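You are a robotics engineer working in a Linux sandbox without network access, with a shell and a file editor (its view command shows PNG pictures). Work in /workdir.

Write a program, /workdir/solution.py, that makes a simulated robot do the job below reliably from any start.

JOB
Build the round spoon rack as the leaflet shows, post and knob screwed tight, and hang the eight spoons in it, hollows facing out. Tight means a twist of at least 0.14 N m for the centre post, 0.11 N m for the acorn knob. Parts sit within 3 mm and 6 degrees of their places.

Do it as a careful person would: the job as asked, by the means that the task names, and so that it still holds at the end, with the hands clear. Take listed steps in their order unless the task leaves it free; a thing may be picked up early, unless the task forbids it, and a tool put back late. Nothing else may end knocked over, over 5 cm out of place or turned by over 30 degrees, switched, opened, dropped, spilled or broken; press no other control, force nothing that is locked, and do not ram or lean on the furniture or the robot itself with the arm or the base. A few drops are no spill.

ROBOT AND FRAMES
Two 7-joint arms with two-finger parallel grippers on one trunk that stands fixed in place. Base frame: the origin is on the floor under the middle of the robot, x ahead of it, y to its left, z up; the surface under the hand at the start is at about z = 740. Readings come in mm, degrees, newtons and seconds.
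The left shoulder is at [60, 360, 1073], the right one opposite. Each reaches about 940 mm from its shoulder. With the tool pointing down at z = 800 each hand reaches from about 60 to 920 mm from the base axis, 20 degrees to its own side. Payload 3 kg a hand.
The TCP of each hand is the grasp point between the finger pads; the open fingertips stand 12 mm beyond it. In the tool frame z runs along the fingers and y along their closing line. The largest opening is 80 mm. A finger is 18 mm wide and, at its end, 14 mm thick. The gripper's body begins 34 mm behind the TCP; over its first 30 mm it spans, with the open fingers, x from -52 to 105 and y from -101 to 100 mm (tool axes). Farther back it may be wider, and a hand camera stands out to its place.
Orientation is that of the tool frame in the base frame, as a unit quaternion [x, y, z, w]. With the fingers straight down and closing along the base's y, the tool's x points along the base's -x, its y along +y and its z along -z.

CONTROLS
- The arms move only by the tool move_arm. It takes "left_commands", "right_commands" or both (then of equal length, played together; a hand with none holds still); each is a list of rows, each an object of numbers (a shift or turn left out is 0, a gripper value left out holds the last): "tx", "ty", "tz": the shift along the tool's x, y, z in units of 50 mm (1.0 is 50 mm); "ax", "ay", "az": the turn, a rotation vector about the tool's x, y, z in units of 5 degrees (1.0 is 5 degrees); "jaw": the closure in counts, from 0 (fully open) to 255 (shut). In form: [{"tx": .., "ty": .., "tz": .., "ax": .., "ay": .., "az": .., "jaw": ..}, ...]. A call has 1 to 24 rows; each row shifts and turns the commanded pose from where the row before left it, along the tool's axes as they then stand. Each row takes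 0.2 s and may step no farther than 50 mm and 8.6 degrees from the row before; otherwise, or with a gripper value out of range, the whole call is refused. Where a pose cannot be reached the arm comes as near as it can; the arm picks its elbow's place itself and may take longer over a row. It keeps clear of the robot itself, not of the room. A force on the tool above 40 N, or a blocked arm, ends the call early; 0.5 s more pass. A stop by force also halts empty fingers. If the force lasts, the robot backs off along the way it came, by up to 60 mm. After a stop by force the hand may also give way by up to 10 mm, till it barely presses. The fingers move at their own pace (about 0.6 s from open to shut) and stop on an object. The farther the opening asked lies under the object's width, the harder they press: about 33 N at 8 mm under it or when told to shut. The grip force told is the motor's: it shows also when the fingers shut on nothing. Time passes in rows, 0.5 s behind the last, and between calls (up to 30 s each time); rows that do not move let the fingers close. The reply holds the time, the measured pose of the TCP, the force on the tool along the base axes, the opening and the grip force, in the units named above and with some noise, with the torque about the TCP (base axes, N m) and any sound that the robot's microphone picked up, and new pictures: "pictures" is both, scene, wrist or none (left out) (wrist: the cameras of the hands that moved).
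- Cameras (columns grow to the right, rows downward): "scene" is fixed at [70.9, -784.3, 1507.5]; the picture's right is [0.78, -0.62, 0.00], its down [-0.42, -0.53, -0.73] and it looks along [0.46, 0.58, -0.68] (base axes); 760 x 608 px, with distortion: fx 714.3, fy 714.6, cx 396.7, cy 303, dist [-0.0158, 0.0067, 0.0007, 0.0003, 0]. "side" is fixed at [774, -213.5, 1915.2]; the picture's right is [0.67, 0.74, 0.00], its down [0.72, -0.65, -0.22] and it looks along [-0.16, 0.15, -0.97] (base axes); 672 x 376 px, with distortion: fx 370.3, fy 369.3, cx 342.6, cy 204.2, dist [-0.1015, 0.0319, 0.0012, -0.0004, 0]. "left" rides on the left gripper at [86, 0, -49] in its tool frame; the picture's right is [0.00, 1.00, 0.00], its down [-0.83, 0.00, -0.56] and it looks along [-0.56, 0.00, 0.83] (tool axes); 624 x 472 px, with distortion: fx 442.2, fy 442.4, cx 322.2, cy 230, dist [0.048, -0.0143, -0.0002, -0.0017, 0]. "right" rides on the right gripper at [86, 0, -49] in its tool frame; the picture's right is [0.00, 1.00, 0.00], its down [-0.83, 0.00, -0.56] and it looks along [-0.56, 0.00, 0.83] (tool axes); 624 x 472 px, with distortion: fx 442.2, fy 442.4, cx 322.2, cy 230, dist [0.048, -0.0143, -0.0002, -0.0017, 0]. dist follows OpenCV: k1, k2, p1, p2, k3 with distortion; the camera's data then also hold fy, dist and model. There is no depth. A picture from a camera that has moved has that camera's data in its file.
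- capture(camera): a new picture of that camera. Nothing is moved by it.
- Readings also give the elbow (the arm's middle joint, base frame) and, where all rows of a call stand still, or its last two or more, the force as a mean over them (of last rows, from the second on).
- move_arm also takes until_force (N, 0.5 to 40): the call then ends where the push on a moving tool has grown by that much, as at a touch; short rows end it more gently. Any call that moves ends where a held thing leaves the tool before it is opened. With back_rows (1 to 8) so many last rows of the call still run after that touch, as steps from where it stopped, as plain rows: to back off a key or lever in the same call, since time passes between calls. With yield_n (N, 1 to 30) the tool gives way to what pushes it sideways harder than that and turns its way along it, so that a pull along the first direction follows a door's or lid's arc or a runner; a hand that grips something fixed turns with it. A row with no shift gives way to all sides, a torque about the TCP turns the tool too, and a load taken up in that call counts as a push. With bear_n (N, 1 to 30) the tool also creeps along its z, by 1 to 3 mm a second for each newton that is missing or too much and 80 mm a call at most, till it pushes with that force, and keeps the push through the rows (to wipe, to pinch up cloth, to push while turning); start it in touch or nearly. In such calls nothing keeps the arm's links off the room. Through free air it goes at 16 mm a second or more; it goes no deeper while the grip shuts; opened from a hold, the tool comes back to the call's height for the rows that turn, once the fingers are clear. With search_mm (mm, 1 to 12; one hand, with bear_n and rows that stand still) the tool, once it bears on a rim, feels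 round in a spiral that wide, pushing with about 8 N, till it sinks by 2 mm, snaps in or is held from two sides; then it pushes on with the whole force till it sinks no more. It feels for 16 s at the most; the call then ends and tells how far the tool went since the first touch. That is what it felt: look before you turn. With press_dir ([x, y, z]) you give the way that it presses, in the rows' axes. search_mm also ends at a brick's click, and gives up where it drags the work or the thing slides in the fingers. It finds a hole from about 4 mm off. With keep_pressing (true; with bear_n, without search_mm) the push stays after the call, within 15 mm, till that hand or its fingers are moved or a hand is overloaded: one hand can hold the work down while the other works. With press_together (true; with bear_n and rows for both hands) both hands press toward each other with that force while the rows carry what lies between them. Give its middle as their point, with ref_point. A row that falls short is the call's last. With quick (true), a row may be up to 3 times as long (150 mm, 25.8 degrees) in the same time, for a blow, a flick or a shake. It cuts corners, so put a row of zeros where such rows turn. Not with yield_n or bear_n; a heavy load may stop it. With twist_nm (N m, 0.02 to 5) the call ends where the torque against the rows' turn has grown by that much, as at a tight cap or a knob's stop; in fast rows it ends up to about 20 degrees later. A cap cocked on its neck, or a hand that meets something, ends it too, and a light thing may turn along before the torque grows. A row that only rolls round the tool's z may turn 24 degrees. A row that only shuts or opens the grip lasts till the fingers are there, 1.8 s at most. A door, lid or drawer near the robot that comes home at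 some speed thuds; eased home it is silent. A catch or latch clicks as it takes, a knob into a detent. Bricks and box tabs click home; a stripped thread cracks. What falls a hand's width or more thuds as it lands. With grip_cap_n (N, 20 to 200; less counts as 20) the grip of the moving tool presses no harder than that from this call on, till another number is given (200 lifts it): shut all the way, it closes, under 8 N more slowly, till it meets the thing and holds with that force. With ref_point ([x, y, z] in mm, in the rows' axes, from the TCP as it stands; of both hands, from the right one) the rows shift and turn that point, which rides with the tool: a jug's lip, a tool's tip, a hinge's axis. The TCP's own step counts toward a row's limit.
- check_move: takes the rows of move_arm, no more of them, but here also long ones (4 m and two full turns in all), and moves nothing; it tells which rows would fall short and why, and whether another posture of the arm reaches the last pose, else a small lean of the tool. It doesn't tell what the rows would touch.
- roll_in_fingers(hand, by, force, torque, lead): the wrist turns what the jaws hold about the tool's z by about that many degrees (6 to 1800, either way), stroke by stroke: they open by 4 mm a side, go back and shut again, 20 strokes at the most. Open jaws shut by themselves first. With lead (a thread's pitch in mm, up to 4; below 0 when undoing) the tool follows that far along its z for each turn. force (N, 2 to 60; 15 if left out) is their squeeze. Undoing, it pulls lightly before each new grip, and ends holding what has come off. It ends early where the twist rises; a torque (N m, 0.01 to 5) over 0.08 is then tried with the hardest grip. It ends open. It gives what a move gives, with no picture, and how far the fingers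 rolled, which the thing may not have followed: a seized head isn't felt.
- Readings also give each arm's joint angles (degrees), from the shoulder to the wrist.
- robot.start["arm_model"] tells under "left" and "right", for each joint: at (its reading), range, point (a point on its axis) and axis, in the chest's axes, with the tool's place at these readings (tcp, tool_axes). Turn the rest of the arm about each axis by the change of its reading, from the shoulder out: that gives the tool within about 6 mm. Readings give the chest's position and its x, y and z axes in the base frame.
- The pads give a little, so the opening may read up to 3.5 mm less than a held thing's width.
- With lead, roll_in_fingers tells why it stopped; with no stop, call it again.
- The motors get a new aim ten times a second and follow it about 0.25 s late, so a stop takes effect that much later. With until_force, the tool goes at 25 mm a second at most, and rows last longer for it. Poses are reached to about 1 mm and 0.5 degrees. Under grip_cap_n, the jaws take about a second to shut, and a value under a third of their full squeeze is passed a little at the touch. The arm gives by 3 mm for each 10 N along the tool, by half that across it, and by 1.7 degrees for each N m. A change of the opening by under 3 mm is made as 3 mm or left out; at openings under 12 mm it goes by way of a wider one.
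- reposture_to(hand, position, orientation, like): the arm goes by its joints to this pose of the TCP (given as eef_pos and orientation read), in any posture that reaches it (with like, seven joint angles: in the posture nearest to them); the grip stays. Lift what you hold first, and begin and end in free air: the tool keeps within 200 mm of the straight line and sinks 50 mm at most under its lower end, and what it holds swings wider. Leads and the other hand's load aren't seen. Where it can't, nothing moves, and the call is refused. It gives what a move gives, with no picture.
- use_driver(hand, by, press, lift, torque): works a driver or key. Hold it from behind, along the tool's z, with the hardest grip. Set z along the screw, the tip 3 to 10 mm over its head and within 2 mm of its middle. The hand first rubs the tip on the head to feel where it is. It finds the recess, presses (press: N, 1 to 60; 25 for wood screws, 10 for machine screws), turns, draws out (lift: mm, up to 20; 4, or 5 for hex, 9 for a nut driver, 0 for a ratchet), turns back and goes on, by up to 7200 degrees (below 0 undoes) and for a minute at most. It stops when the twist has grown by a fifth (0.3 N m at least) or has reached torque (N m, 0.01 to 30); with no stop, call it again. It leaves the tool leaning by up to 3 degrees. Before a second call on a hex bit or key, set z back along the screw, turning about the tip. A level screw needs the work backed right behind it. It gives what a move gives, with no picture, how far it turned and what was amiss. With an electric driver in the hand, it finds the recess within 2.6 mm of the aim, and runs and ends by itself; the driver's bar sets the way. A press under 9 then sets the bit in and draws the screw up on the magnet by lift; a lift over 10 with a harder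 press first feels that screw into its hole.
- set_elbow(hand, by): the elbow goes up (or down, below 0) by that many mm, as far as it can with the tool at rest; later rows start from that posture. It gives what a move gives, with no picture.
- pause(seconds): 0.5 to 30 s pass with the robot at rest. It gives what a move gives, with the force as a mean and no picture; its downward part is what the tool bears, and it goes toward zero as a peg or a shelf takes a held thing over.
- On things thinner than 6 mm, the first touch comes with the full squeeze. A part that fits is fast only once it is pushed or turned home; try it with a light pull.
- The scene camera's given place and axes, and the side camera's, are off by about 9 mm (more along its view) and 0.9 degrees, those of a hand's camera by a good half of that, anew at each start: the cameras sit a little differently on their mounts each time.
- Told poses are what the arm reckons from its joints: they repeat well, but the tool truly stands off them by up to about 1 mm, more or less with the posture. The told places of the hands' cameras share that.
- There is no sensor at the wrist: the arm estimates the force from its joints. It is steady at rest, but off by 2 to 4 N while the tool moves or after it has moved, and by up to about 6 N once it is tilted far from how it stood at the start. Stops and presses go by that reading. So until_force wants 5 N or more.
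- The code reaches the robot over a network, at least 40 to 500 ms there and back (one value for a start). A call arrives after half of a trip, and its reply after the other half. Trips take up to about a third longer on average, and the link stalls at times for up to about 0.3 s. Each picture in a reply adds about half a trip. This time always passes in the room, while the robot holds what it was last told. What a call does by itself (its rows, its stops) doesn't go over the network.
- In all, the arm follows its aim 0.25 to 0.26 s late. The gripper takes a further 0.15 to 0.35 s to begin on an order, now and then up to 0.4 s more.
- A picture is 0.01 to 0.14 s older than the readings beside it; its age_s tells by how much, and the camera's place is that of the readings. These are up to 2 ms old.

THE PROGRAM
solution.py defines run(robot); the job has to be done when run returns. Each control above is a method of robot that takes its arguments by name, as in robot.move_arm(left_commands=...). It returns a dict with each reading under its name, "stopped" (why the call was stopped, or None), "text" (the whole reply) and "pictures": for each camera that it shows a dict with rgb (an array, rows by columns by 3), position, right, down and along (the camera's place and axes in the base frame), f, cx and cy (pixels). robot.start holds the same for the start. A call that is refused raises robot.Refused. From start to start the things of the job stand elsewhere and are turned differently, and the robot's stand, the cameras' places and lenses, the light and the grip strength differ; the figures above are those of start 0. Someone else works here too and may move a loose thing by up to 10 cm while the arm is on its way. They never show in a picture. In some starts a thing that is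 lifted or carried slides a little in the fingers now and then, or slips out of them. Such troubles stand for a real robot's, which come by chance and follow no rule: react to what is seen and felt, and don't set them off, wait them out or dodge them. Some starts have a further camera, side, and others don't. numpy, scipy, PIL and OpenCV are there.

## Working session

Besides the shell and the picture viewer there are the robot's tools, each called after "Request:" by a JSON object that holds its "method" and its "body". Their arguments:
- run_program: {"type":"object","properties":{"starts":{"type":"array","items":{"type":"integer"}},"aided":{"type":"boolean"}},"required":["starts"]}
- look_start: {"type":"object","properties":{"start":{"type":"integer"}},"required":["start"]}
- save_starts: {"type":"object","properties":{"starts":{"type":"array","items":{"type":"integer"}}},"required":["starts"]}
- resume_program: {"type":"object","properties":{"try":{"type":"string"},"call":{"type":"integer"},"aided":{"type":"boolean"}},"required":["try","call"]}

Start 0 reads:
time: 0.0
left_eef_pos: [505.9, 217.4, 1021.2]
left_orientation: [0.0, 1.0, 0.0, 0.0]
left_contact_force: [0.0, 0.0, 0.0]
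left_wrist_torque: [0.0, 0.0, 0.0]
left_width: 80.0
left_grip_force: 0.0
left_joint angles: [11.5, -10.0, 6.1, 137.8, 1.3, 52.2, 16.7]
left_elbow: [82.8, 346.0, 1398.1]
right_eef_pos: [533.4, -312.6, 1100.9]
right_orientation: [-0.001, 1.0, 0.0, 0.0]
right_contact_force: [0.0, 0.0, 0.0]
right_wrist_torque: [0.0, 0.0, 0.0]
right_width: 80.0
right_grip_force: 0.0
right_joint angles: [0.7, -13.7, 4.7, 129.3, 1.2, 64.3, 4.7]
right_elbow: [65.2, -353.0, 1399.1]
chest position: [-0.2, -0.0, 1072.9]
chest axes: [[1.0, 0.0004, 0.0], [-0.0004, 1.0, 0.0], [0.0, 0.0, 1.0]]
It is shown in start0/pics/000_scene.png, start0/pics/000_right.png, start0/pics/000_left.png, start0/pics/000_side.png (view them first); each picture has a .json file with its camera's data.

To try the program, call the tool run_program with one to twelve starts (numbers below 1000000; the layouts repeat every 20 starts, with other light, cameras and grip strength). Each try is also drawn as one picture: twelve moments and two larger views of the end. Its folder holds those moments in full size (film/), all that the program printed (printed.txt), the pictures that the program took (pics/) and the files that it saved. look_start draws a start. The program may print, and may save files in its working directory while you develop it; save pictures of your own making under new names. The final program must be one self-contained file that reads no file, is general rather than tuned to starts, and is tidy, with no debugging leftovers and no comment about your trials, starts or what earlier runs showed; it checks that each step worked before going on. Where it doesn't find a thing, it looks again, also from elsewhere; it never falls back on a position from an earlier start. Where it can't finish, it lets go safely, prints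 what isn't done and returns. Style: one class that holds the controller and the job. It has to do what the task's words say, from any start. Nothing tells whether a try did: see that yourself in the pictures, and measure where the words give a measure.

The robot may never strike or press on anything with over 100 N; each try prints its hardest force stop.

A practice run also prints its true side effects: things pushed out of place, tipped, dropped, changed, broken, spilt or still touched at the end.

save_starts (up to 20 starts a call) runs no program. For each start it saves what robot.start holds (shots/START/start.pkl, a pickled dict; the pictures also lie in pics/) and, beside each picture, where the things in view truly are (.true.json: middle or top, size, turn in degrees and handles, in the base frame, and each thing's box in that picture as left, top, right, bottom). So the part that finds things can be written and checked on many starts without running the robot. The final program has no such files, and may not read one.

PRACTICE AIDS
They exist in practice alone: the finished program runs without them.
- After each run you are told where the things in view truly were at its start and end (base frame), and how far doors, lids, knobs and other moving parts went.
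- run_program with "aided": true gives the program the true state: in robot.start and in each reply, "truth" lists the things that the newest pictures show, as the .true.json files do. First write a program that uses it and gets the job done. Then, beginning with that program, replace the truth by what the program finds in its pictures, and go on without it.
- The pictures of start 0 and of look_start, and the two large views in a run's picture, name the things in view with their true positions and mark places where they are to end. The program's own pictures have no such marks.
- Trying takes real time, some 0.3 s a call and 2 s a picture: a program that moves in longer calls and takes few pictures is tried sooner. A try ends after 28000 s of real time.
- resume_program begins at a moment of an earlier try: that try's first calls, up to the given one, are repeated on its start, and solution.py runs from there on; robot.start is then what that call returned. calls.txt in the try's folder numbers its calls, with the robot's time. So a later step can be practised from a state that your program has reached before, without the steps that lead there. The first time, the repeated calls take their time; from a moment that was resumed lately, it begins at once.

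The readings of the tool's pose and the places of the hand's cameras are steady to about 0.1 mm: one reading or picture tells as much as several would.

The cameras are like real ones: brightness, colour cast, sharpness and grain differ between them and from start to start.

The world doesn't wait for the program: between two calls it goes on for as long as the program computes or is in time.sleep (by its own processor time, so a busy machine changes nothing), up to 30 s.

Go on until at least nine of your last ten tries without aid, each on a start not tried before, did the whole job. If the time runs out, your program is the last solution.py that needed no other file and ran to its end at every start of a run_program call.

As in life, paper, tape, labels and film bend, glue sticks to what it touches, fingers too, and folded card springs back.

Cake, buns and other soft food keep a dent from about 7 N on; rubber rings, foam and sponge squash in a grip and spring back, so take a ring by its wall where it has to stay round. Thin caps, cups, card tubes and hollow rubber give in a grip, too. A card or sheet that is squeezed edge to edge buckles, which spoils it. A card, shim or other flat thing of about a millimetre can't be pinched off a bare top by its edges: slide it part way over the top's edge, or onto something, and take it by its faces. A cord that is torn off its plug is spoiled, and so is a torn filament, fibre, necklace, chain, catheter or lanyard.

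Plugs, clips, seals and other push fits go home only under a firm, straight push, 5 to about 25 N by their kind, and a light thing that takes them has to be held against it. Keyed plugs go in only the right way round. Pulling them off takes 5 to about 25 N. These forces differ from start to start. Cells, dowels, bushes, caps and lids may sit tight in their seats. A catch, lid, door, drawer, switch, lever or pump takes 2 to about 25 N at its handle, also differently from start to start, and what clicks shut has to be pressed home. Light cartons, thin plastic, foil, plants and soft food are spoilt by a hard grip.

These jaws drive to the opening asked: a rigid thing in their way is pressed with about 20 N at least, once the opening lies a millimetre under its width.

```bash
cd /workdir; ls -laR . | head -60; cat start0/pics/*.json; nproc; free -g; python3 -V
```

```text
.:
total 16
drwxr-xr-x  4 agent agent 4096 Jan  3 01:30 .
drwxr-xr-x 22 root  root  4096 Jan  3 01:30 ..
drwxr-xr-x  2 agent agent 4096 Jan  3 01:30 pics
drwxr-xr-x  3 agent agent 4096 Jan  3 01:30 start0

./pics:
total 8
drwxr-xr-x 2 agent agent 4096 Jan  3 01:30 .
drwxr-xr-x 4 agent agent 4096 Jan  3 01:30 ..

./start0:
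total 12
drwxr-xr-x 3 agent agent 4096 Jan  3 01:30 .
drwxr-xr-x 4 agent agent 4096 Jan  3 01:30 ..
drwxr-xr-x 2 agent agent 4096 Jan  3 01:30 pics

./start0/pics:
total 1900
drwxr-xr-x 2 agent agent   4096 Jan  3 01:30 .
drwxr-xr-x 3 agent agent   4096 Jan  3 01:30 ..
-rw-r--r-- 1 agent agent    272 Jan  1  1970 000_left.json
-rw-r--r-- 1 agent agent 380134 Jan  1  1970 000_left.png
-rw-r--r-- 1 agent agent    270 Jan  1  1970 000_right.json
-rw-r--r-- 1 agent agent 398662 Jan  1  1970 000_right.png
-rw-r--r-- 1 agent agent    271 Jan  1  1970 000_scene.json
-rw-r--r-- 1 agent agent 724615 Jan  1  1970 000_scene.png
-rw-r--r-- 1 agent agent    274 Jan  1  1970 000_side.json
-rw-r--r-- 1 agent agent 410014 Jan  1  1970 000_side.png
{"position": [420.5, 216.9, 1070.3], "right": [-0.0011, 1.0, 0.0011], "down": [0.8269, 0.0002, 0.5624], "along": [0.5624, 0.0015, -0.8269], "f": 442.2, "cx": 322.2, "cy": 230.0, "fy": 442.4, "dist": [0.048, -0.0143, -0.0002, -0.0017, 0], "model": "radial", "age_s": 0.016}{"position": [446.5, -313.0, 1149.0], "right": [-0.0014, 1.0, 0.0014], "down": [0.827, 0.0004, 0.5621], "along": [0.5621, 0.002, -0.827], "f": 442.2, "cx": 322.2, "cy": 230.0, "fy": 442.4, "dist": [0.048, -0.0143, -0.0002, -0.0017, 0], "model": "radial", "age_s": 0.037}{"position": [70.9, -784.3, 1507.5], "right": [0.783, -0.622, 0.0], "down": [-0.4219, -0.5311, -0.7348], "along": [0.457, 0.5753, -0.6783], "f": 714.3, "cx": 396.7, "cy": 303.0, "fy": 714.6, "dist": [-0.0158, 0.0067, 0.0007, 0.0003, 0], "model": "radial", "age_s": 0.056}{"position": [774.0, -213.5, 1915.2], "right": [0.6714, 0.7411, 0.0], "down": [0.7225, -0.6546, -0.2224], "along": [-0.1648, 0.1493, -0.975], "f": 370.3, "cx": 342.6, "cy": 204.2, "fy": 369.3, "dist": [-0.1015, 0.0319, 0.0012, -0.0004, 0], "model":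 "radial", "age_s": 0.052}2
               total        used        free      shared  buff/cache   available
Mem:               3           0           3           0           0           3
Swap:              0           0           0
Python 3.13.15
```

View /workdir/start0/pics/000_scene.png

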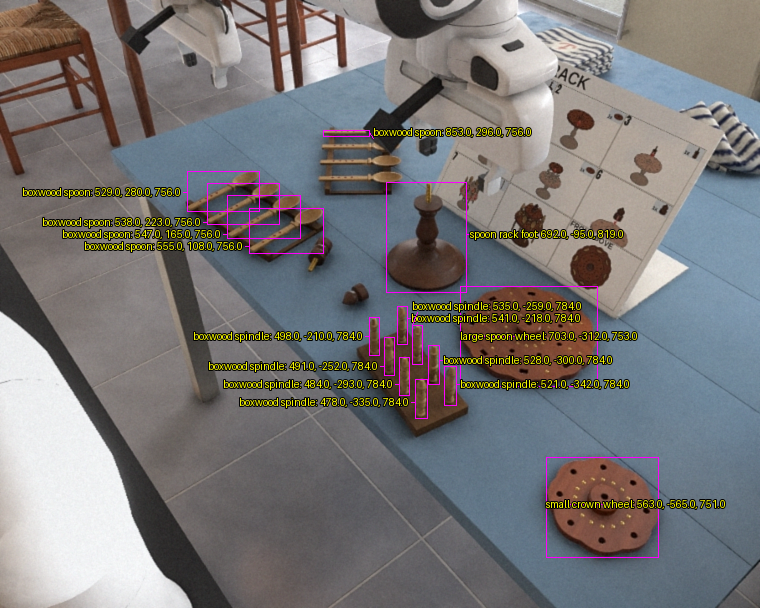

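View /workdir/start0/pics/000_right.png

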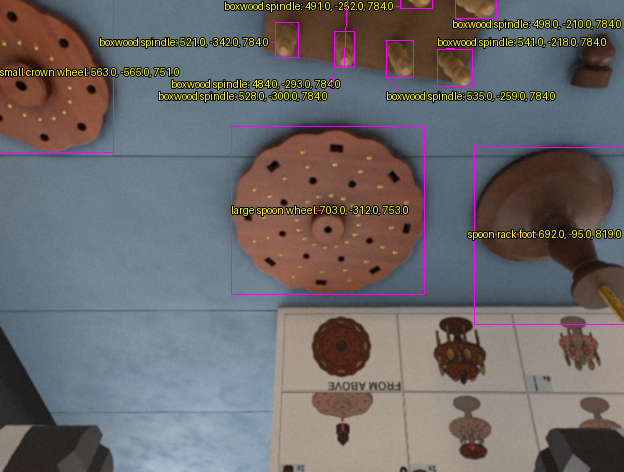

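View /workdir/start0/pics/000_left.png

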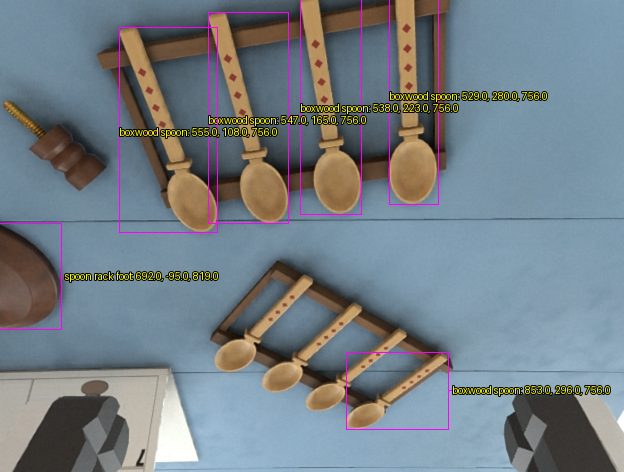

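View /workdir/start0/pics/000_side.png

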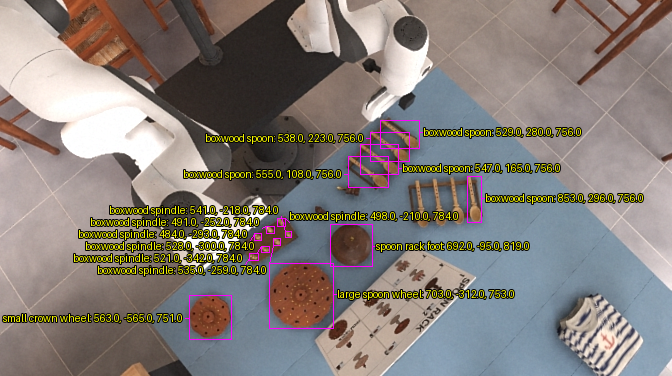

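Request:
{"method": "save_starts", "body": {"starts": [0,1,2,3,4,5,6,7,8,9,10,11,12,13,14,15,16,17,18,19]}}

```text
shots/0: start.pkl, pics/000_scene.true.json, pics/000_right.true.json, pics/000_left.true.json, pics/000_side.true.json
shots/1: start.pkl, pics/000_scene.true.json, pics/000_right.true.json, pics/000_left.true.json, pics/000_side.true.json
shots/2: start.pkl, pics/000_scene.true.json, pics/000_right.true.json, pics/000_left.true.json, pics/000_side.true.json
shots/3: start.pkl, pics/000_scene.true.json, pics/000_right.true.json, pics/000_left.true.json, pics/000_side.true.json
shots/4: start.pkl, pics/000_scene.true.json, pics/000_right.true.json, pics/000_left.true.json, pics/000_side.true.json
shots/5: start.pkl, pics/000_scene.true.json, pics/000_right.true.json, pics/000_left.true.json, pics/000_side.true.json
shots/6: start.pkl, pics/000_scene.true.json, pics/000_right.true.json, pics/000_left.true.json, pics/000_side.true.json
shots/7: start.pkl, pics/000_scene.true.json, pics/000_right.true.json, pics/000_left.true.json, pics/000_side.true.json
shots/8: start.pkl, pics/000_scene.true.json, pics/000_right.true.json, pics/000_left.true.json, pics/000_side.true.json
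shots/9: start.pkl, pics/000_scene.true.json, pics/000_right.true.json, pics/000_left.true.json, pics/000_side.true.json
shots/10: start.pkl, pics/000_scene.true.json, pics/000_right.true.json, pics/000_left.true.json, pics/000_side.true.json
shots/11: start.pkl, pics/000_scene.true.json, pics/000_right.true.json, pics/000_left.true.json, pics/000_side.true.json
shots/12: start.pkl, pics/000_scene.true.json, pics/000_right.true.json, pics/000_left.true.json, pics/000_side.true.json
shots/13: start.pkl, pics/000_scene.true.json, pics/000_right.true.json, pics/000_left.true.json, pics/000_side.true.json
shots/14: start.pkl, pics/000_scene.true.json, pics/000_right.true.json, pics/000_left.true.json, pics/000_side.true.json
shots/15: start.pkl, pics/000_scene.true.json, pics/000_right.true.json, pics/000_left.true.json, pics/000_side.true.json
shots/16: start.pkl, pics/000_scene.true.json, pics/000_right.true.json, pics/000_left.true.json, pics/000_side.true.json
shots/17: start.pkl, pics/000_scene.true.json, pics/000_right.true.json, pics/000_left.true.json, pics/000_side.true.json
shots/18: start.pkl, pics/000_scene.true.json, pics/000_right.true.json, pics/000_left.true.json, pics/000_side.true.json
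shots/19: start.pkl, pics/000_scene.true.json, pics/000_right.true.json, pics/000_left.true.json, pics/000_side.true.json
```

```bash
cd /workdir; ls shots/0 shots/0/pics; cat shots/0/pics/000_scene.true.json; echo; cat shots/0/pics/000_side.true.json | head -c 6000; python3 -c "
import pickle
d=pickle.load(open('shots/0/start.pkl','rb'))
for k,v in d.items():
    if k=='pictures':
        for c,p in v.items(): print(c,{a:(b.shape if hasattr(b,'shape') and a=='rgb' else b) for a,b in p.items()})
    else: print(k,repr(v))
"
```

```text
shots/0:
pics
start.pkl

shots/0/pics:
000_left.json
000_left.png
000_left.true.json
000_right.json
000_right.png
000_right.true.json
000_scene.json
000_scene.png
000_scene.true.json
000_side.json
000_side.png
000_side.true.json
{"time_s": 0.0, "things": [{"name": "spoon rack foot", "centre": [692.0, -95.0, 819.0], "size": [130.0, 130.0, 159.0], "yaw": 74.0, "tilt": 0, "foot_top_z": [740.0, 899.0], "box": [386, 182, 466, 292]}, {"name": "large spoon wheel", "centre": [703.0, -312.0, 753.0], "size": [196.0, 196.0, 26.0], "yaw": -96.0, "tilt": 0, "foot_top_z": [740.0, 766.0], "box": [460, 286, 597, 386]}, {"name": "small crown wheel", "centre": [563.0, -565.0, 751.0], "size": [126.0, 126.0, 22.0], "yaw": 16.0, "tilt": 0, "foot_top_z": [740.0, 762.0], "box": [546, 457, 658, 557]}, {"name": "boxwood spindle", "centre": [498.0, -210.0, 784.0], "size": [13.0, 13.0, 76.0], "yaw": -99.0, "tilt": 0, "foot_top_z": [746.0, 822.0], "box": [369, 317, 379, 355]}, {"name": "boxwood spindle", "centre": [491.0, -252.0, 784.0], "size": [13.0, 13.0, 76.0], "yaw": -99.0, "tilt": 0, "foot_top_z": [746.0, 822.0], "box": [384, 337, 394, 375]}, {"name": "boxwood spindle", "centre": [484.0, -293.0, 784.0], "size": [13.0, 13.0, 76.0], "yaw": -99.0, "tilt": 0, "foot_top_z":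 [746.0, 822.0], "box": [399, 357, 409, 395]}, {"name": "boxwood spindle", "centre": [478.0, -335.0, 784.0], "size": [13.0, 13.0, 76.0], "yaw": -99.0, "tilt": 0, "foot_top_z": [746.0, 822.0], "box": [415, 379, 427, 418]}, {"name": "boxwood spindle", "centre": [541.0, -218.0, 784.0], "size": [13.0, 13.0, 76.0], "yaw": -99.0, "tilt": 0, "foot_top_z": [746.0, 822.0], "box": [397, 306, 407, 344]}, {"name": "boxwood spindle", "centre": [535.0, -259.0, 784.0], "size": [13.0, 13.0, 76.0], "yaw": -99.0, "tilt": 0, "foot_top_z": [746.0, 822.0], "box": [412, 325, 422, 364]}, {"name": "boxwood spindle", "centre": [528.0, -300.0, 784.0], "size": [13.0, 13.0, 76.0], "yaw": -99.0, "tilt": 0, "foot_top_z": [746.0, 822.0], "box": [428, 345, 439, 384]}, {"name": "boxwood spindle", "centre": [521.0, -342.0, 784.0], "size": [13.0, 13.0, 76.0], "yaw": -99.0, "tilt": 0, "foot_top_z": [746.0, 822.0], "box": [444, 366, 456, 405]}, {"name": "boxwood spoon", "centre": [529.0, 280.0, 756.0], "size": [36.0, 13.0, 156.0], "yaw": -81.0, "tilt": 90, "foot_top_z": [750.0, 762.0], "box": [187, 171, 259, 211]}, {"name": "boxwood spoon", "centre": [538.0, 223.0, 756.0], "size": [36.0, 13.0, 156.0], "yaw": -81.0, "tilt": 90, "foot_top_z": [750.0, 762.0], "box": [207, 183, 279, 224]}, {"name": "boxwood spoon", "centre": [547.0, 165.0, 756.0], "size": [36.0, 13.0, 156.0], "yaw": -81.0, "tilt": 90, "foot_top_z": [750.0, 762.0], "box": [227, 195, 300, 238]}, {"name": "boxwood spoon", "centre": [555.0, 108.0, 756.0], "size": [36.0, 13.0, 156.0], "yaw": -81.0, "tilt": 90, "foot_top_z": [750.0, 762.0], "box": [249, 208, 323, 253]}, {"name": "boxwood spoon", "centre": [853.0, 296.0, 756.0], "size": [36.0, 13.0, 156.0], "yaw": -127.0, "tilt": 90, "foot_top_z": [750.0, 762.0], "box": [323, 130, 369, 136]}]}
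{"time_s": 0.0, "things": [{"name": "spoon rack foot", "centre": [692.0, -95.0, 819.0], "size": [130.0, 130.0, 159.0], "yaw": 74.0, "tilt": 0, "foot_top_z": [740.0, 899.0], "box": [330, 224, 372, 266]}, {"name": "large spoon wheel", "centre": [703.0, -312.0, 753.0], "size": [196.0, 196.0, 26.0], "yaw": -96.0, "tilt": 0, "foot_top_z": [740.0, 766.0], "box": [269, 263, 333, 328]}, {"name": "small crown wheel", "centre": [563.0, -565.0, 751.0], "size": [126.0, 126.0, 22.0], "yaw": 16.0, "tilt": 0, "foot_top_z": [740.0, 762.0], "box": [189, 295, 231, 339]}, {"name": "boxwood spindle", "centre": [498.0, -210.0, 784.0], "size": [13.0, 13.0, 76.0], "yaw": -99.0, "tilt": 0, "foot_top_z": [746.0, 822.0], "box": [277, 218, 285, 226]}, {"name": "boxwood spindle", "centre": [491.0, -252.0, 784.0], "size": [13.0, 13.0, 76.0], "yaw": -99.0, "tilt": 0, "foot_top_z": [746.0, 822.0], "box": [266, 226, 274, 233]}, {"name": "boxwood spindle", "centre": [484.0, -293.0, 784.0], "size": [13.0, 13.0, 76.0], "yaw": -99.0, "tilt": 0, "foot_top_z": [746.0, 822.0], "box": [254, 233, 261, 240]}, {"name": "boxwood spindle", "centre": [478.0, -335.0, 784.0], "size": [13.0, 13.0, 76.0], "yaw": -99.0, "tilt": 0, "foot_top_z": [746.0, 822.0]}, {"name": "boxwood spindle", "centre": [541.0, -218.0, 784.0], "size": [13.0, 13.0, 76.0], "yaw": -99.0, "tilt": 0, "foot_top_z": [746.0, 822.0], "box": [285, 231, 291, 237]}, {"name": "boxwood spindle", "centre": [535.0, -259.0, 784.0], "size": [13.0, 13.0, 76.0], "yaw": -99.0, "tilt": 0, "foot_top_z": [746.0, 822.0], "box": [273, 238, 280, 245]}, {"name": "boxwood spindle", "centre": [528.0, -300.0, 784.0], "size": [13.0, 13.0, 76.0], "yaw": -99.0, "tilt": 0, "foot_top_z": [746.0, 822.0], "box": [261, 246, 269, 252]}, {"name": "boxwood spindle", "centre": [521.0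, -342.0, 784.0], "size": [13.0, 13.0, 76.0], "yaw": -99.0, "tilt": 0, "foot_top_z": [746.0, 822.0], "box": [249, 253, 258, 260]}, {"name": "boxwood spoon", "centre": [529.0, 280.0, 756.0], "size": [36.0, 13.0, 156.0], "yaw": -81.0, "tilt": 90, "foot_top_z": [750.0, 762.0], "box": [380, 120, 419, 148]}, {"name": "boxwood spoon", "centre": [538.0, 223.0, 756.0], "size": [36.0, 13.0, 156.0], "yaw": -81.0, "tilt": 90, "foot_top_z": [750.0, 762.0], "box": [370, 132, 409, 161]}, {"name": "boxwood spoon", "centre": [547.0, 165.0, 756.0], "size": [36.0, 13.0, 156.0], "yaw": -81.0, "tilt": 90, "foot_top_z": [750.0, 762.0], "box": [360, 144, 398, 174]}, {"name": "boxwood spoon", "centre": [555.0, 108.0, 756.0], "size": [36.0, 13.0, 156.0], "yaw": -81.0, "tilt": 90, "foot_top_z": [750.0, 762.0], "box": [348, 156, 388, 187]}, {"name": "boxwood spoon", "centre": [853.0, 296.0, 756.0], "size": [36.0, 13.0, 156.0], "yaw": -127.0, "tilt": 90, "foot_top_z": [750.0, 762.0], "box": [467, 176, 481, 222]}]}stopped None
text 'time: 0.0\nleft_eef_pos: [505.9, 217.4, 1021.2]\nleft_orientation: [0.0, 1.0, 0.0, 0.0]\nleft_contact_force: [0.0, 0.0, 0.0]\nleft_wrist_torque: [0.0, 0.0, 0.0]\nleft_width: 80.0\nleft_grip_force: 0.0\nleft_joint angles: [11.5, -10.0, 6.1, 137.8, 1.3, 52.2, 16.7]\nleft_elbow: [82.8, 346.0, 1398.1]\nright_eef_pos: [533.4, -312.6, 1100.9]\nright_orientation: [-0.001, 1.0, 0.0, 0.0]\nright_contact_force: [0.0, 0.0, 0.0]\nright_wrist_torque: [0.0, 0.0, 0.0]\nright_width: 80.0\nright_grip_force: 0.0\nright_joint angles: [0.7, -13.7, 4.7, 129.3, 1.2, 64.3, 4.7]\nright_elbow: [65.2, -353.0, 1399.1]\nchest position: [-0.2, -0.0, 1072.9]\nchest axes: [[1.0, 0.0004, 0.0], [-0.0004, 1.0, 0.0], [0.0, 0.0, 1.0]]'
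time 0.0
left_eef_pos [505.9, 217.4, 1021.2]
left_orientation [0.0, 1.0, 0.0, 0.0]
left_contact_force [0.0, 0.0, 0.0]
left_wrist_torque [0.0, 0.0, 0.0]
left_width 80.0
left_grip_force 0.0
left_joint angles [11.5, -10.0, 6.1, 137.8, 1.3, 52.2, 16.7]
left_elbow [82.8, 346.0, 1398.1]
right_eef_pos [533.4, -312.6, 1100.9]
right_orientation [-0.001, 1.0, 0.0, 0.0]
right_contact_force [0.0, 0.0, 0.0]
right_wrist_torque [0.0, 0.0, 0.0]
right_width 80.0
right_grip_force 0.0
right_joint angles [0.7, -13.7, 4.7, 129.3, 1.2, 64.3, 4.7]
right_elbow [65.2, -353.0, 1399.1]
chest position [-0.2, -0.0, 1072.9]
chest axes [[1.0, 0.0004, 0.0], [-0.0004, 1.0, 0.0], [0.0, 0.0, 1.0]]
scene {'position': array([  70.9, -784.3, 1507.5]), 'right': array([ 0.783, -0.622,  0.   ]), 'down': array([-0.4219, -0.5311, -0.7348]), 'along': array([ 0.457 ,  0.5753, -0.6783]), 'f': 714.3, 'cx': 396.7, 'cy': 303.0, 'fy': 714.6, 'dist': array([-0.0158,  0.0067,  0.0007,  0.0003,  0.    ]), 'model': 'radial', 'age_s': 0.056, 'rgb': (608, 760, 3)}
right {'position': array([ 446.5, -313. , 1149. ]), 'right': array([-0.0014,  1.    ,  0.0014]), 'down': array([8.270e-01, 4.000e-04, 5.621e-01]), 'along': array([ 0.5621,  0.002 , -0.827 ]), 'f': 442.2, 'cx': 322.2, 'cy': 230.0, 'fy': 442.4, 'dist': array([ 0.048 , -0.0143, -0.0002, -0.0017,  0.    ]), 'model': 'radial', 'age_s': 0.037, 'rgb': (472, 624, 3)}
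left {'position': array([ 420.5,  216.9, 1070.3]), 'right': array([-0.0011,  1.    ,  0.0011]), 'down': array([8.269e-01, 2.000e-04, 5.624e-01]), 'along': array([ 0.5624,  0.0015, -0.8269]), 'f': 442.2, 'cx': 322.2, 'cy': 230.0, 'fy': 442.4, 'dist': array([ 0.048 , -0.0143, -0.0002, -0.0017,  0.    ]), 'model': 'radial', 'age_s': 0.016, 'rgb': (472, 624, 3)}
side {'position': array([ 774. , -213.5, 1915.2]), 'right': array([0.6714, 0.7411, 0.    ]), 'down': array([ 0.7225, -0.6546, -0.2224]), 'along': array([-0.1648,  0.1493, -0.975 ]), 'f': 370.3, 'cx': 342.6, 'cy': 204.2, 'fy': 369.3, 'dist': array([-0.1015,  0.0319,  0.0012, -0.0004,  0.    ]), 'model': 'radial', 'age_s': 0.052, 'rgb': (376, 672, 3)}
arm_model {'left': {'at': [11.54, -10.04, 6.1, 137.8, 1.34, 52.17, 16.74], 'range': [[-164.0, 164.0], [-99.0, 99.0], [-164.0, 164.0], [6.0, 174.0], [-164.0, 164.0], [-33.0, 179.0], [-209.0, 119.0]], 'point': [[60.0, 360.0, 0.0], [60.0, 360.0, 0.0], [6.0, 371.0, 311.2], [83.4, 346.3, 325.5], [421.9, 242.6, 155.2], [421.9, 242.6, 155.2], [506.2, 217.3, 48.3]], 'axis': [[0.0, 0.0, -1.0], [0.2, 0.9798, 0.0], [0.1708, -0.0349, -0.9847], [0.3013, 0.9534, 0.0185], [-0.7567, 0.2272, 0.613], [0.2876, 0.9578, 0.0], [-0.0004, 0.0001, 1.0]], 'slides': [False, False, False, False, False, False, False], 'tcp': [506.2, 217.3, -51.7], 'tool_axes': [[-1.0, -0.0004, -0.0004], [-0.0004, 1.0, -0.0001], [0.0004, -0.0001, -1.0]]}, 'right': {'at': [0.67, -13.7, 4.73, 129.3, 1.24, 64.34, 4.67], 'range': [[-164.0, 164.0], [-99.0, 99.0], [-164.0, 164.0], [6.0, 174.0], [-164.0, 164.0], [-33.0, 179.0], [-209.0, 119.0]], 'point': [[60.0, -360.0, 0.0], [60.0, -360.0, 0.0], [-14.8, -360.9, 307.0], [65.0, -353.1, 326.5], [445.4, -319.9, 234.7], [445.4, -319.9, 234.7], [533.1, -312.7, 127.7]], 'axis': [[0.0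, 0.0, 1.0], [-0.0117, 0.9999, 0.0], [-0.2368, -0.0028, 0.9715], [-0.0917, 0.9956, -0.0195], [0.8985, 0.0743, -0.4327], [-0.0824, 0.9966, 0.0], [0.0004, 0.0, -1.0]], 'slides': [False, False, False, False, False, False, False], 'tcp': [533.2, -312.7, 27.7], 'tool_axes': [[-1.0, -0.001, -0.0004], [-0.001, 1.0, 0.0], [0.0004, 0.0, -1.0]]}}
```

```bash
cd /workdir; cat > montage.py <<'E'
import sys
from PIL import Image
def montage(paths, cols, out, scale=1.0):
    ims=[Image.open(p).convert('RGB') for p in paths]
    w=max(i.width for i in ims); h=max(i.height for i in ims)
    w=int(w*scale); h=int(h*scale)
    rows=(len(ims)+cols-1)//cols
    M=Image.new('RGB',(w*cols,h*rows))
    for k,i in enumerate(ims):
        M.paste(i.resize((int(i.width*scale),int(i.height*scale)),Image.LANCZOS),((k%cols)*w,(k//cols)*h))
    M.save(out)
if __name__=='__main__':
    montage(sys.argv[4:],int(sys.argv[2]),sys.argv[1],float(sys.argv[3]))
E
mkdir -p v; python3 montage.py v/a.png 3 0.8 shots/{0,1,2,3,4,5}/pics/000_scene.png;  python3 montage.py v/b.png 3 0.8 shots/{6,7,8,9,10,11}/pics/000_scene.png; python3 montage.py v/c.png 3 0.8 shots/{12,13,14,15,16,17,18,19}/pics/000_scene.png
python3 - <<'E'
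import json,glob
for s in range(20):
    seen={}
    for f in glob.glob(f'/workdir/shots/{s}/pics/*.true.json'):
        for t in json.load(open(f))['things']:
            seen[(t['name'],tuple(t['centre']))]=t
    print('start',s)
    sp=[]
    for k,t in sorted(seen.items()):
        if 'spindle' in k[0] or k[0]=='boxwood spoon':
            sp.append(t); continue
        print('   ',t['name'],t['centre'],t['size'],t['yaw'],t['tilt'],t['foot_top_z'],{a:b for a,b in t.items() if a not in ('name','centre','size','yaw','tilt','foot_top_z','box')})
    for n in ('boxwood spindle','boxwood spoon'):
        l=[t for t in sp if t['name']==n]
        if l: print('   ',n,l[0]['size'],l[0]['foot_top_z'],[(int(t['centre'][0]),int(t['centre'][1]),int(t['yaw'])) for t in l])
E
```

```text
start 0
    large spoon wheel [703.0, -312.0, 753.0] [196.0, 196.0, 26.0] -96.0 0 [740.0, 766.0] {}
    small crown wheel [563.0, -565.0, 751.0] [126.0, 126.0, 22.0] 16.0 0 [740.0, 762.0] {}
    spoon rack foot [692.0, -95.0, 819.0] [130.0, 130.0, 159.0] 74.0 0 [740.0, 899.0] {}
    boxwood spindle [13.0, 13.0, 76.0] [746.0, 822.0] [(478, -335, -99), (484, -293, -99), (491, -252, -99), (498, -210, -99), (521, -342, -99), (528, -300, -99), (535, -259, -99), (541, -218, -99)]
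    boxwood spoon [36.0, 13.0, 156.0] [750.0, 762.0] [(529, 280, -81), (538, 223, -81), (547, 165, -81), (555, 108, -81), (853, 296, -127)]
start 1
    large spoon wheel [524.0, -319.0, 753.0] [196.0, 196.0, 26.0] 176.0 0 [740.0, 766.0] {}
    small crown wheel [364.0, -527.0, 751.0] [126.0, 126.0, 22.0] 109.0 0 [740.0, 762.0] {}
    spoon rack foot [470.0, -24.0, 819.0] [130.0, 130.0, 159.0] -86.0 0 [740.0, 899.0] {}
    boxwood spindle [13.0, 13.0, 76.0] [746.0, 822.0] [(295, -348, -93), (297, -306, -93), (299, -264, -93), (301, -222, -93), (339, -350, -93), (341, -308, -93), (343, -266, -93), (345, -224, -93)]
    boxwood spoon [36.0, 13.0, 156.0] [750.0, 762.0] [(360, 290, -88), (361, 232, -88), (363, 175, -88), (365, 117, -88), (565, 310, -96)]
start 2
    large spoon wheel [519.0, -311.0, 753.0] [196.0, 196.0, 26.0] -90.0 0 [740.0, 766.0] {}
    small crown wheel [459.0, -504.0, 751.0] [126.0, 126.0, 22.0] -105.0 0 [740.0, 762.0] {}
    spoon rack foot [483.0, -96.0, 819.0] [130.0, 130.0, 159.0] 69.0 0 [740.0, 899.0] {}
    boxwood spindle [13.0, 13.0, 76.0] [746.0, 822.0] [(320, -229, -81), (327, -271, -81), (333, -312, -81), (340, -354, -81), (364, -222, -81), (370, -264, -81), (377, -305, -81), (383, -347, -81)]
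    boxwood spoon [36.0, 13.0, 156.0] [750.0, 762.0] [(331, 171, -102), (343, 228, -102), (355, 285, -102), (367, 342, -102), (584, 327, -88)]
start 3
    large spoon wheel [734.0, -339.0, 753.0] [196.0, 196.0, 26.0] -89.0 0 [740.0, 766.0] {}
    small crown wheel [499.0, -542.0, 751.0] [126.0, 126.0, 22.0] -122.0 0 [740.0, 762.0] {}
    spoon rack foot [657.0, -112.0, 819.0] [130.0, 130.0, 159.0] 20.0 0 [740.0, 899.0] {}
    boxwood spindle [13.0, 13.0, 76.0] [746.0, 822.0] [(430, -348, -101), (438, -307, -101), (446, -265, -101), (453, -224, -101), (473, -356, -101), (481, -315, -101), (489, -273, -101), (497, -232, -101)]
    boxwood spoon [36.0, 13.0, 156.0] [750.0, 762.0] [(489, 322, -81), (498, 265, -81), (507, 207, -81), (516, 150, -81), (705, 276, -94)]
start 4
    large spoon wheel [636.0, -330.0, 753.0] [196.0, 196.0, 26.0] -89.0 0 [740.0, 766.0] {}
    small crown wheel [434.0, -450.0, 751.0] [126.0, 126.0, 22.0] -78.0 0 [740.0, 762.0] {}
    spoon rack foot [597.0, -12.0, 819.0] [130.0, 130.0, 159.0] 65.0 0 [740.0, 899.0] {}
    boxwood spindle [13.0, 13.0, 76.0] [746.0, 822.0] [(376, -267, -102), (384, -225, -102), (393, -184, -102), (401, -143, -102), (419, -275, -102), (428, -234, -102), (436, -193, -102), (444, -152, -102)]
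    boxwood spoon [36.0, 13.0, 156.0] [750.0, 762.0] [(443, 134, -90), (443, 192, -90), (443, 250, -90), (443, 308, -90), (660, 298, -89)]
start 5
    large spoon wheel [613.0, -296.0, 753.0] [196.0, 196.0, 26.0] 87.0 0 [740.0, 766.0] {}
    small crown wheel [418.0, -485.0, 751.0] [126.0, 126.0, 22.0] -79.0 0 [740.0, 762.0] {}
    spoon rack foot [580.0, -60.0, 819.0] [130.0, 130.0, 159.0] -173.0 0 [740.0, 899.0] {}
    boxwood spindle [13.0, 13.0, 76.0] [746.0, 822.0] [(414, -317, -92), (415, -275, -92), (417, -233, -92), (418, -191, -92), (458, -319, -92), (459, -277, -92), (461, -235, -92), (462, -193, -92)]
    boxwood spoon [36.0, 13.0, 156.0] [750.0, 762.0] [(457, 58, -91), (459, 116, -91), (460, 174, -91), (461, 232, -91), (646, 302, -90)]
start 6
    large spoon wheel [642.0, -373.0, 753.0] [196.0, 196.0, 26.0] -87.0 0 [740.0, 766.0] {}
    small crown wheel [472.0, -562.0, 751.0] [126.0, 126.0, 22.0] -87.0 0 [740.0, 762.0] {}
    spoon rack foot [554.0, -174.0, 819.0] [130.0, 130.0, 159.0] 5.0 0 [740.0, 899.0] {}
    boxwood spindle [13.0, 13.0, 76.0] [746.0, 822.0] [(369, -312, -91), (370, -270, -91), (371, -228, -91), (371, -187, -91), (413, -313, -91), (414, -271, -91), (415, -229, -91), (415, -187, -91)]
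    boxwood spoon [36.0, 13.0, 156.0] [750.0, 762.0] [(460, 102, -92), (461, 160, -92), (463, 218, -92), (464, 276, -92), (650, 262, -95)]
start 7
    large spoon wheel [658.0, -277.0, 753.0] [196.0, 196.0, 26.0] 6.0 0 [740.0, 766.0] {}
    small crown wheel [449.0, -402.0, 751.0] [126.0, 126.0, 22.0] 92.0 0 [740.0, 762.0] {}
    spoon rack foot [554.0, 40.0, 819.0] [130.0, 130.0, 159.0] 16.0 0 [740.0, 899.0] {}
    boxwood spindle [13.0, 13.0, 76.0] [746.0, 822.0] [(428, -133, -87), (430, -175, -87), (432, -217, -87), (435, -259, -87), (472, -131, -87), (474, -173, -87), (476, -215, -87), (478, -257, -87)]
    boxwood spoon [36.0, 13.0, 156.0] [750.0, 762.0] [(390, 379, -87), (393, 321, -87), (396, 263, -87), (399, 205, -87), (568, 367, -87)]
start 8
    large spoon wheel [609.0, -308.0, 753.0] [196.0, 196.0, 26.0] -89.0 0 [740.0, 766.0] {}
    small crown wheel [467.0, -556.0, 751.0] [126.0, 126.0, 22.0] -28.0 0 [740.0, 762.0] {}
    spoon rack foot [622.0, -39.0, 819.0] [130.0, 130.0, 159.0] -109.0 0 [740.0, 899.0] {}
    boxwood spindle [13.0, 13.0, 76.0] [746.0, 822.0] [(404, -218, -88), (406, -260, -88), (407, -302, -88), (408, -344, -88), (448, -216, -88), (450, -258, -88), (451, -300, -88), (452, -342, -88)]
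    boxwood spoon [36.0, 13.0, 156.0] [750.0, 762.0] [(435, 267, -82), (443, 210, -82), (452, 152, -82), (460, 95, -82), (703, 292, -105)]
start 9
    large spoon wheel [570.0, -456.0, 753.0] [196.0, 196.0, 26.0] -85.0 0 [740.0, 766.0] {}
    small crown wheel [380.0, -566.0, 751.0] [126.0, 126.0, 22.0] -86.0 0 [740.0, 762.0] {}
    spoon rack foot [565.0, -206.0, 819.0] [130.0, 130.0, 159.0] -170.0 0 [740.0, 899.0] {}
    boxwood spindle [13.0, 13.0, 76.0] [746.0, 822.0] [(352, -329, -80), (359, -371, -80), (367, -412, -80), (374, -453, -80), (395, -322, -80), (403, -363, -80), (410, -404, -80), (417, -446, -80)]
    boxwood spoon [36.0, 13.0, 156.0] [750.0, 762.0] [(394, 55, -96), (401, 112, -96), (407, 170, -96), (413, 228, -96), (618, 180, -97)]
start 10
    large spoon wheel [596.0, -239.0, 753.0] [196.0, 196.0, 26.0] -167.0 0 [740.0, 766.0] {}
    small crown wheel [462.0, -543.0, 751.0] [126.0, 126.0, 22.0] 151.0 0 [740.0, 762.0] {}
    spoon rack foot [616.0, -17.0, 819.0] [130.0, 130.0, 159.0] -25.0 0 [740.0, 899.0] {}
    boxwood spindle [13.0, 13.0, 76.0] [746.0, 822.0] [(370, -240, -89), (371, -282, -89), (372, -324, -89), (373, -366, -89), (414, -239, -89), (415, -281, -89), (416, -323, -89), (417, -365, -89)]
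    boxwood spoon [36.0, 13.0, 156.0] [750.0, 762.0] [(441, 344, -83), (448, 287, -83), (456, 229, -83), (463, 172, -83), (647, 293, -92)]
start 11
    large spoon wheel [656.0, -269.0, 753.0] [196.0, 196.0, 26.0] -80.0 0 [740.0, 766.0] {}
    small crown wheel [605.0, -562.0, 751.0] [126.0, 126.0, 22.0] 82.0 0 [740.0, 762.0] {}
    spoon rack foot [676.0, -11.0, 819.0] [130.0, 130.0, 159.0] 88.0 0 [740.0, 899.0] {}
    boxwood spindle [13.0, 13.0, 76.0] [746.0, 822.0] [(421, -323, -94), (424, -281, -94), (427, -240, -94), (430, -198, -94), (465, -326, -94), (468, -284, -94), (471, -243, -94), (473, -201, -94)]
    boxwood spoon [36.0, 13.0, 156.0] [750.0, 762.0] [(480, 324, -89), (481, 266, -89), (482, 208, -89), (483, 150, -89), (657, 342, -88)]
start 12
    large spoon wheel [608.0, -205.0, 753.0] [196.0, 196.0, 26.0] -103.0 0 [740.0, 766.0] {}
    small crown wheel [448.0, -431.0, 751.0] [126.0, 126.0, 22.0] 129.0 0 [740.0, 762.0] {}
    spoon rack foot [620.0, 41.0, 819.0] [130.0, 130.0, 159.0] -33.0 0 [740.0, 899.0] {}
    boxwood spindle [13.0, 13.0, 76.0] [746.0, 822.0] [(366, -256, -93), (368, -214, -93), (370, -172, -93), (372, -130, -93), (410, -258, -93), (412, -216, -93), (414, -174, -93), (416, -132, -93)]
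    boxwood spoon [36.0, 13.0, 156.0] [750.0, 762.0] [(428, 434, -86), (432, 376, -86), (436, 318, -86), (440, 260, -86), (632, 406, -86)]
start 13
    large spoon wheel [642.0, -222.0, 753.0] [196.0, 196.0, 26.0] -98.0 0 [740.0, 766.0] {}
    small crown wheel [551.0, -446.0, 751.0] [126.0, 126.0, 22.0] -169.0 0 [740.0, 762.0] {}
    spoon rack foot [591.0, 3.0, 819.0] [130.0, 130.0, 159.0] -61.0 0 [740.0, 899.0] {}
    boxwood spindle [13.0, 13.0, 76.0] [746.0, 822.0] [(391, -236, -99), (398, -194, -99), (404, -153, -99), (411, -111, -99), (435, -243, -99), (441, -201, -99), (448, -160, -99), (454, -118, -99)]
    boxwood spoon [36.0, 13.0, 156.0] [750.0, 762.0] [(459, 439, -89), (460, 382, -89), (461, 324, -89), (462, 266, -89), (646, 403, -91)]
start 14
    large spoon wheel [657.0, -296.0, 753.0] [196.0, 196.0, 26.0] -80.0 0 [740.0, 766.0] {}
    small crown wheel [516.0, -606.0, 751.0] [126.0, 126.0, 22.0] -50.0 0 [740.0, 762.0] {}
    spoon rack foot [622.0, -95.0, 819.0] [130.0, 130.0, 159.0] -7.0 0 [740.0, 899.0] {}
    boxwood spindle [13.0, 13.0, 76.0] [746.0, 822.0] [(433, -231, -90), (434, -357, -90), (434, -315, -90), (434, -273, -90), (477, -231, -90), (478, -357, -90), (478, -315, -90), (478, -273, -90)]
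    boxwood spoon [36.0, 13.0, 156.0] [750.0, 762.0] [(490, 115, -94), (493, 173, -94), (497, 231, -94), (501, 289, -94), (691, 239, -91)]
start 15
    large spoon wheel [613.0, -401.0, 753.0] [196.0, 196.0, 26.0] -93.0 0 [740.0, 766.0] {}
    small crown wheel [548.0, -601.0, 751.0] [126.0, 126.0, 22.0] -156.0 0 [740.0, 762.0] {}
    spoon rack foot [595.0, -178.0, 819.0] [130.0, 130.0, 159.0] -171.0 0 [740.0, 899.0] {}
    boxwood spindle [13.0, 13.0, 76.0] [746.0, 822.0] [(399, -407, -100), (406, -366, -100), (414, -324, -100), (422, -283, -100), (442, -415, -100), (450, -374, -100), (457, -332, -100), (465, -291, -100)]
    boxwood spoon [36.0, 13.0, 156.0] [750.0, 762.0] [(443, 244, -86), (447, 186, -86), (451, 128, -86), (455, 70, -86), (701, 245, -112)]
start 16
    large spoon wheel [555.0, -365.0, 753.0] [196.0, 196.0, 26.0] -99.0 0 [740.0, 766.0] {}
    small crown wheel [385.0, -637.0, 751.0] [126.0, 126.0, 22.0] -14.0 0 [740.0, 762.0] {}
    spoon rack foot [559.0, -119.0, 819.0] [130.0, 130.0, 159.0] 158.0 0 [740.0, 899.0] {}
    boxwood spindle [13.0, 13.0, 76.0] [746.0, 822.0] [(328, -301, -79), (336, -342, -79), (344, -383, -79), (352, -425, -79), (372, -293, -79), (380, -334, -79), (387, -375, -79), (395, -416, -79)]
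    boxwood spoon [36.0, 13.0, 156.0] [750.0, 762.0] [(397, 66, -93), (400, 124, -93), (403, 182, -93), (406, 240, -93), (596, 222, -95)]
start 17
    large spoon wheel [508.0, -294.0, 753.0] [196.0, 196.0, 26.0] -89.0 0 [740.0, 766.0] {}
    small crown wheel [390.0, -575.0, 751.0] [126.0, 126.0, 22.0] 147.0 0 [740.0, 762.0] {}
    spoon rack foot [488.0, -76.0, 819.0] [130.0, 130.0, 159.0] -55.0 0 [740.0, 899.0] {}
    boxwood spindle [13.0, 13.0, 76.0] [746.0, 822.0] [(272, -301, -94), (275, -259, -94), (278, -217, -94), (281, -176, -94), (315, -305, -94), (319, -263, -94), (322, -221, -94), (325, -179, -94)]
    boxwood spoon [36.0, 13.0, 156.0] [750.0, 762.0] [(327, 311, -86), (331, 253, -86), (335, 195, -86), (339, 137, -86), (528, 262, -91)]
start 18
    large spoon wheel [618.0, -171.0, 753.0] [196.0, 196.0, 26.0] -90.0 0 [740.0, 766.0] {}
    small crown wheel [465.0, -444.0, 751.0] [126.0, 126.0, 22.0] 55.0 0 [740.0, 762.0] {}
    spoon rack foot [619.0, 73.0, 819.0] [130.0, 130.0, 159.0] 42.0 0 [740.0, 899.0] {}
    boxwood spindle [13.0, 13.0, 76.0] [746.0, 822.0] [(416, -69, -89), (417, -153, -89), (417, -111, -89), (418, -195, -89), (460, -68, -89), (461, -152, -89), (461, -110, -89), (462, -194, -89)]
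    boxwood spoon [36.0, 13.0, 156.0] [750.0, 762.0] [(426, 243, -96), (433, 301, -96), (439, 358, -96), (445, 416, -96), (645, 389, -93)]
start 19
    large spoon wheel [637.0, -291.0, 753.0] [196.0, 196.0, 26.0] -94.0 0 [740.0, 766.0] {}
    small crown wheel [691.0, -545.0, 751.0] [126.0, 126.0, 22.0] -131.0 0 [740.0, 762.0] {}
    spoon rack foot [666.0, -71.0, 819.0] [130.0, 130.0, 159.0] -77.0 0 [740.0, 899.0] {}
    boxwood spindle [13.0, 13.0, 76.0] [746.0, 822.0] [(432, -213, -87), (434, -255, -87), (436, -297, -87), (438, -339, -87), (476, -211, -87), (478, -253, -87), (480, -295, -87), (482, -337, -87)]
    boxwood spoon [36.0, 13.0, 156.0] [750.0, 762.0] [(494, 148, -94), (499, 206, -94), (503, 264, -94), (507, 322, -94), (689, 315, -82)]
```

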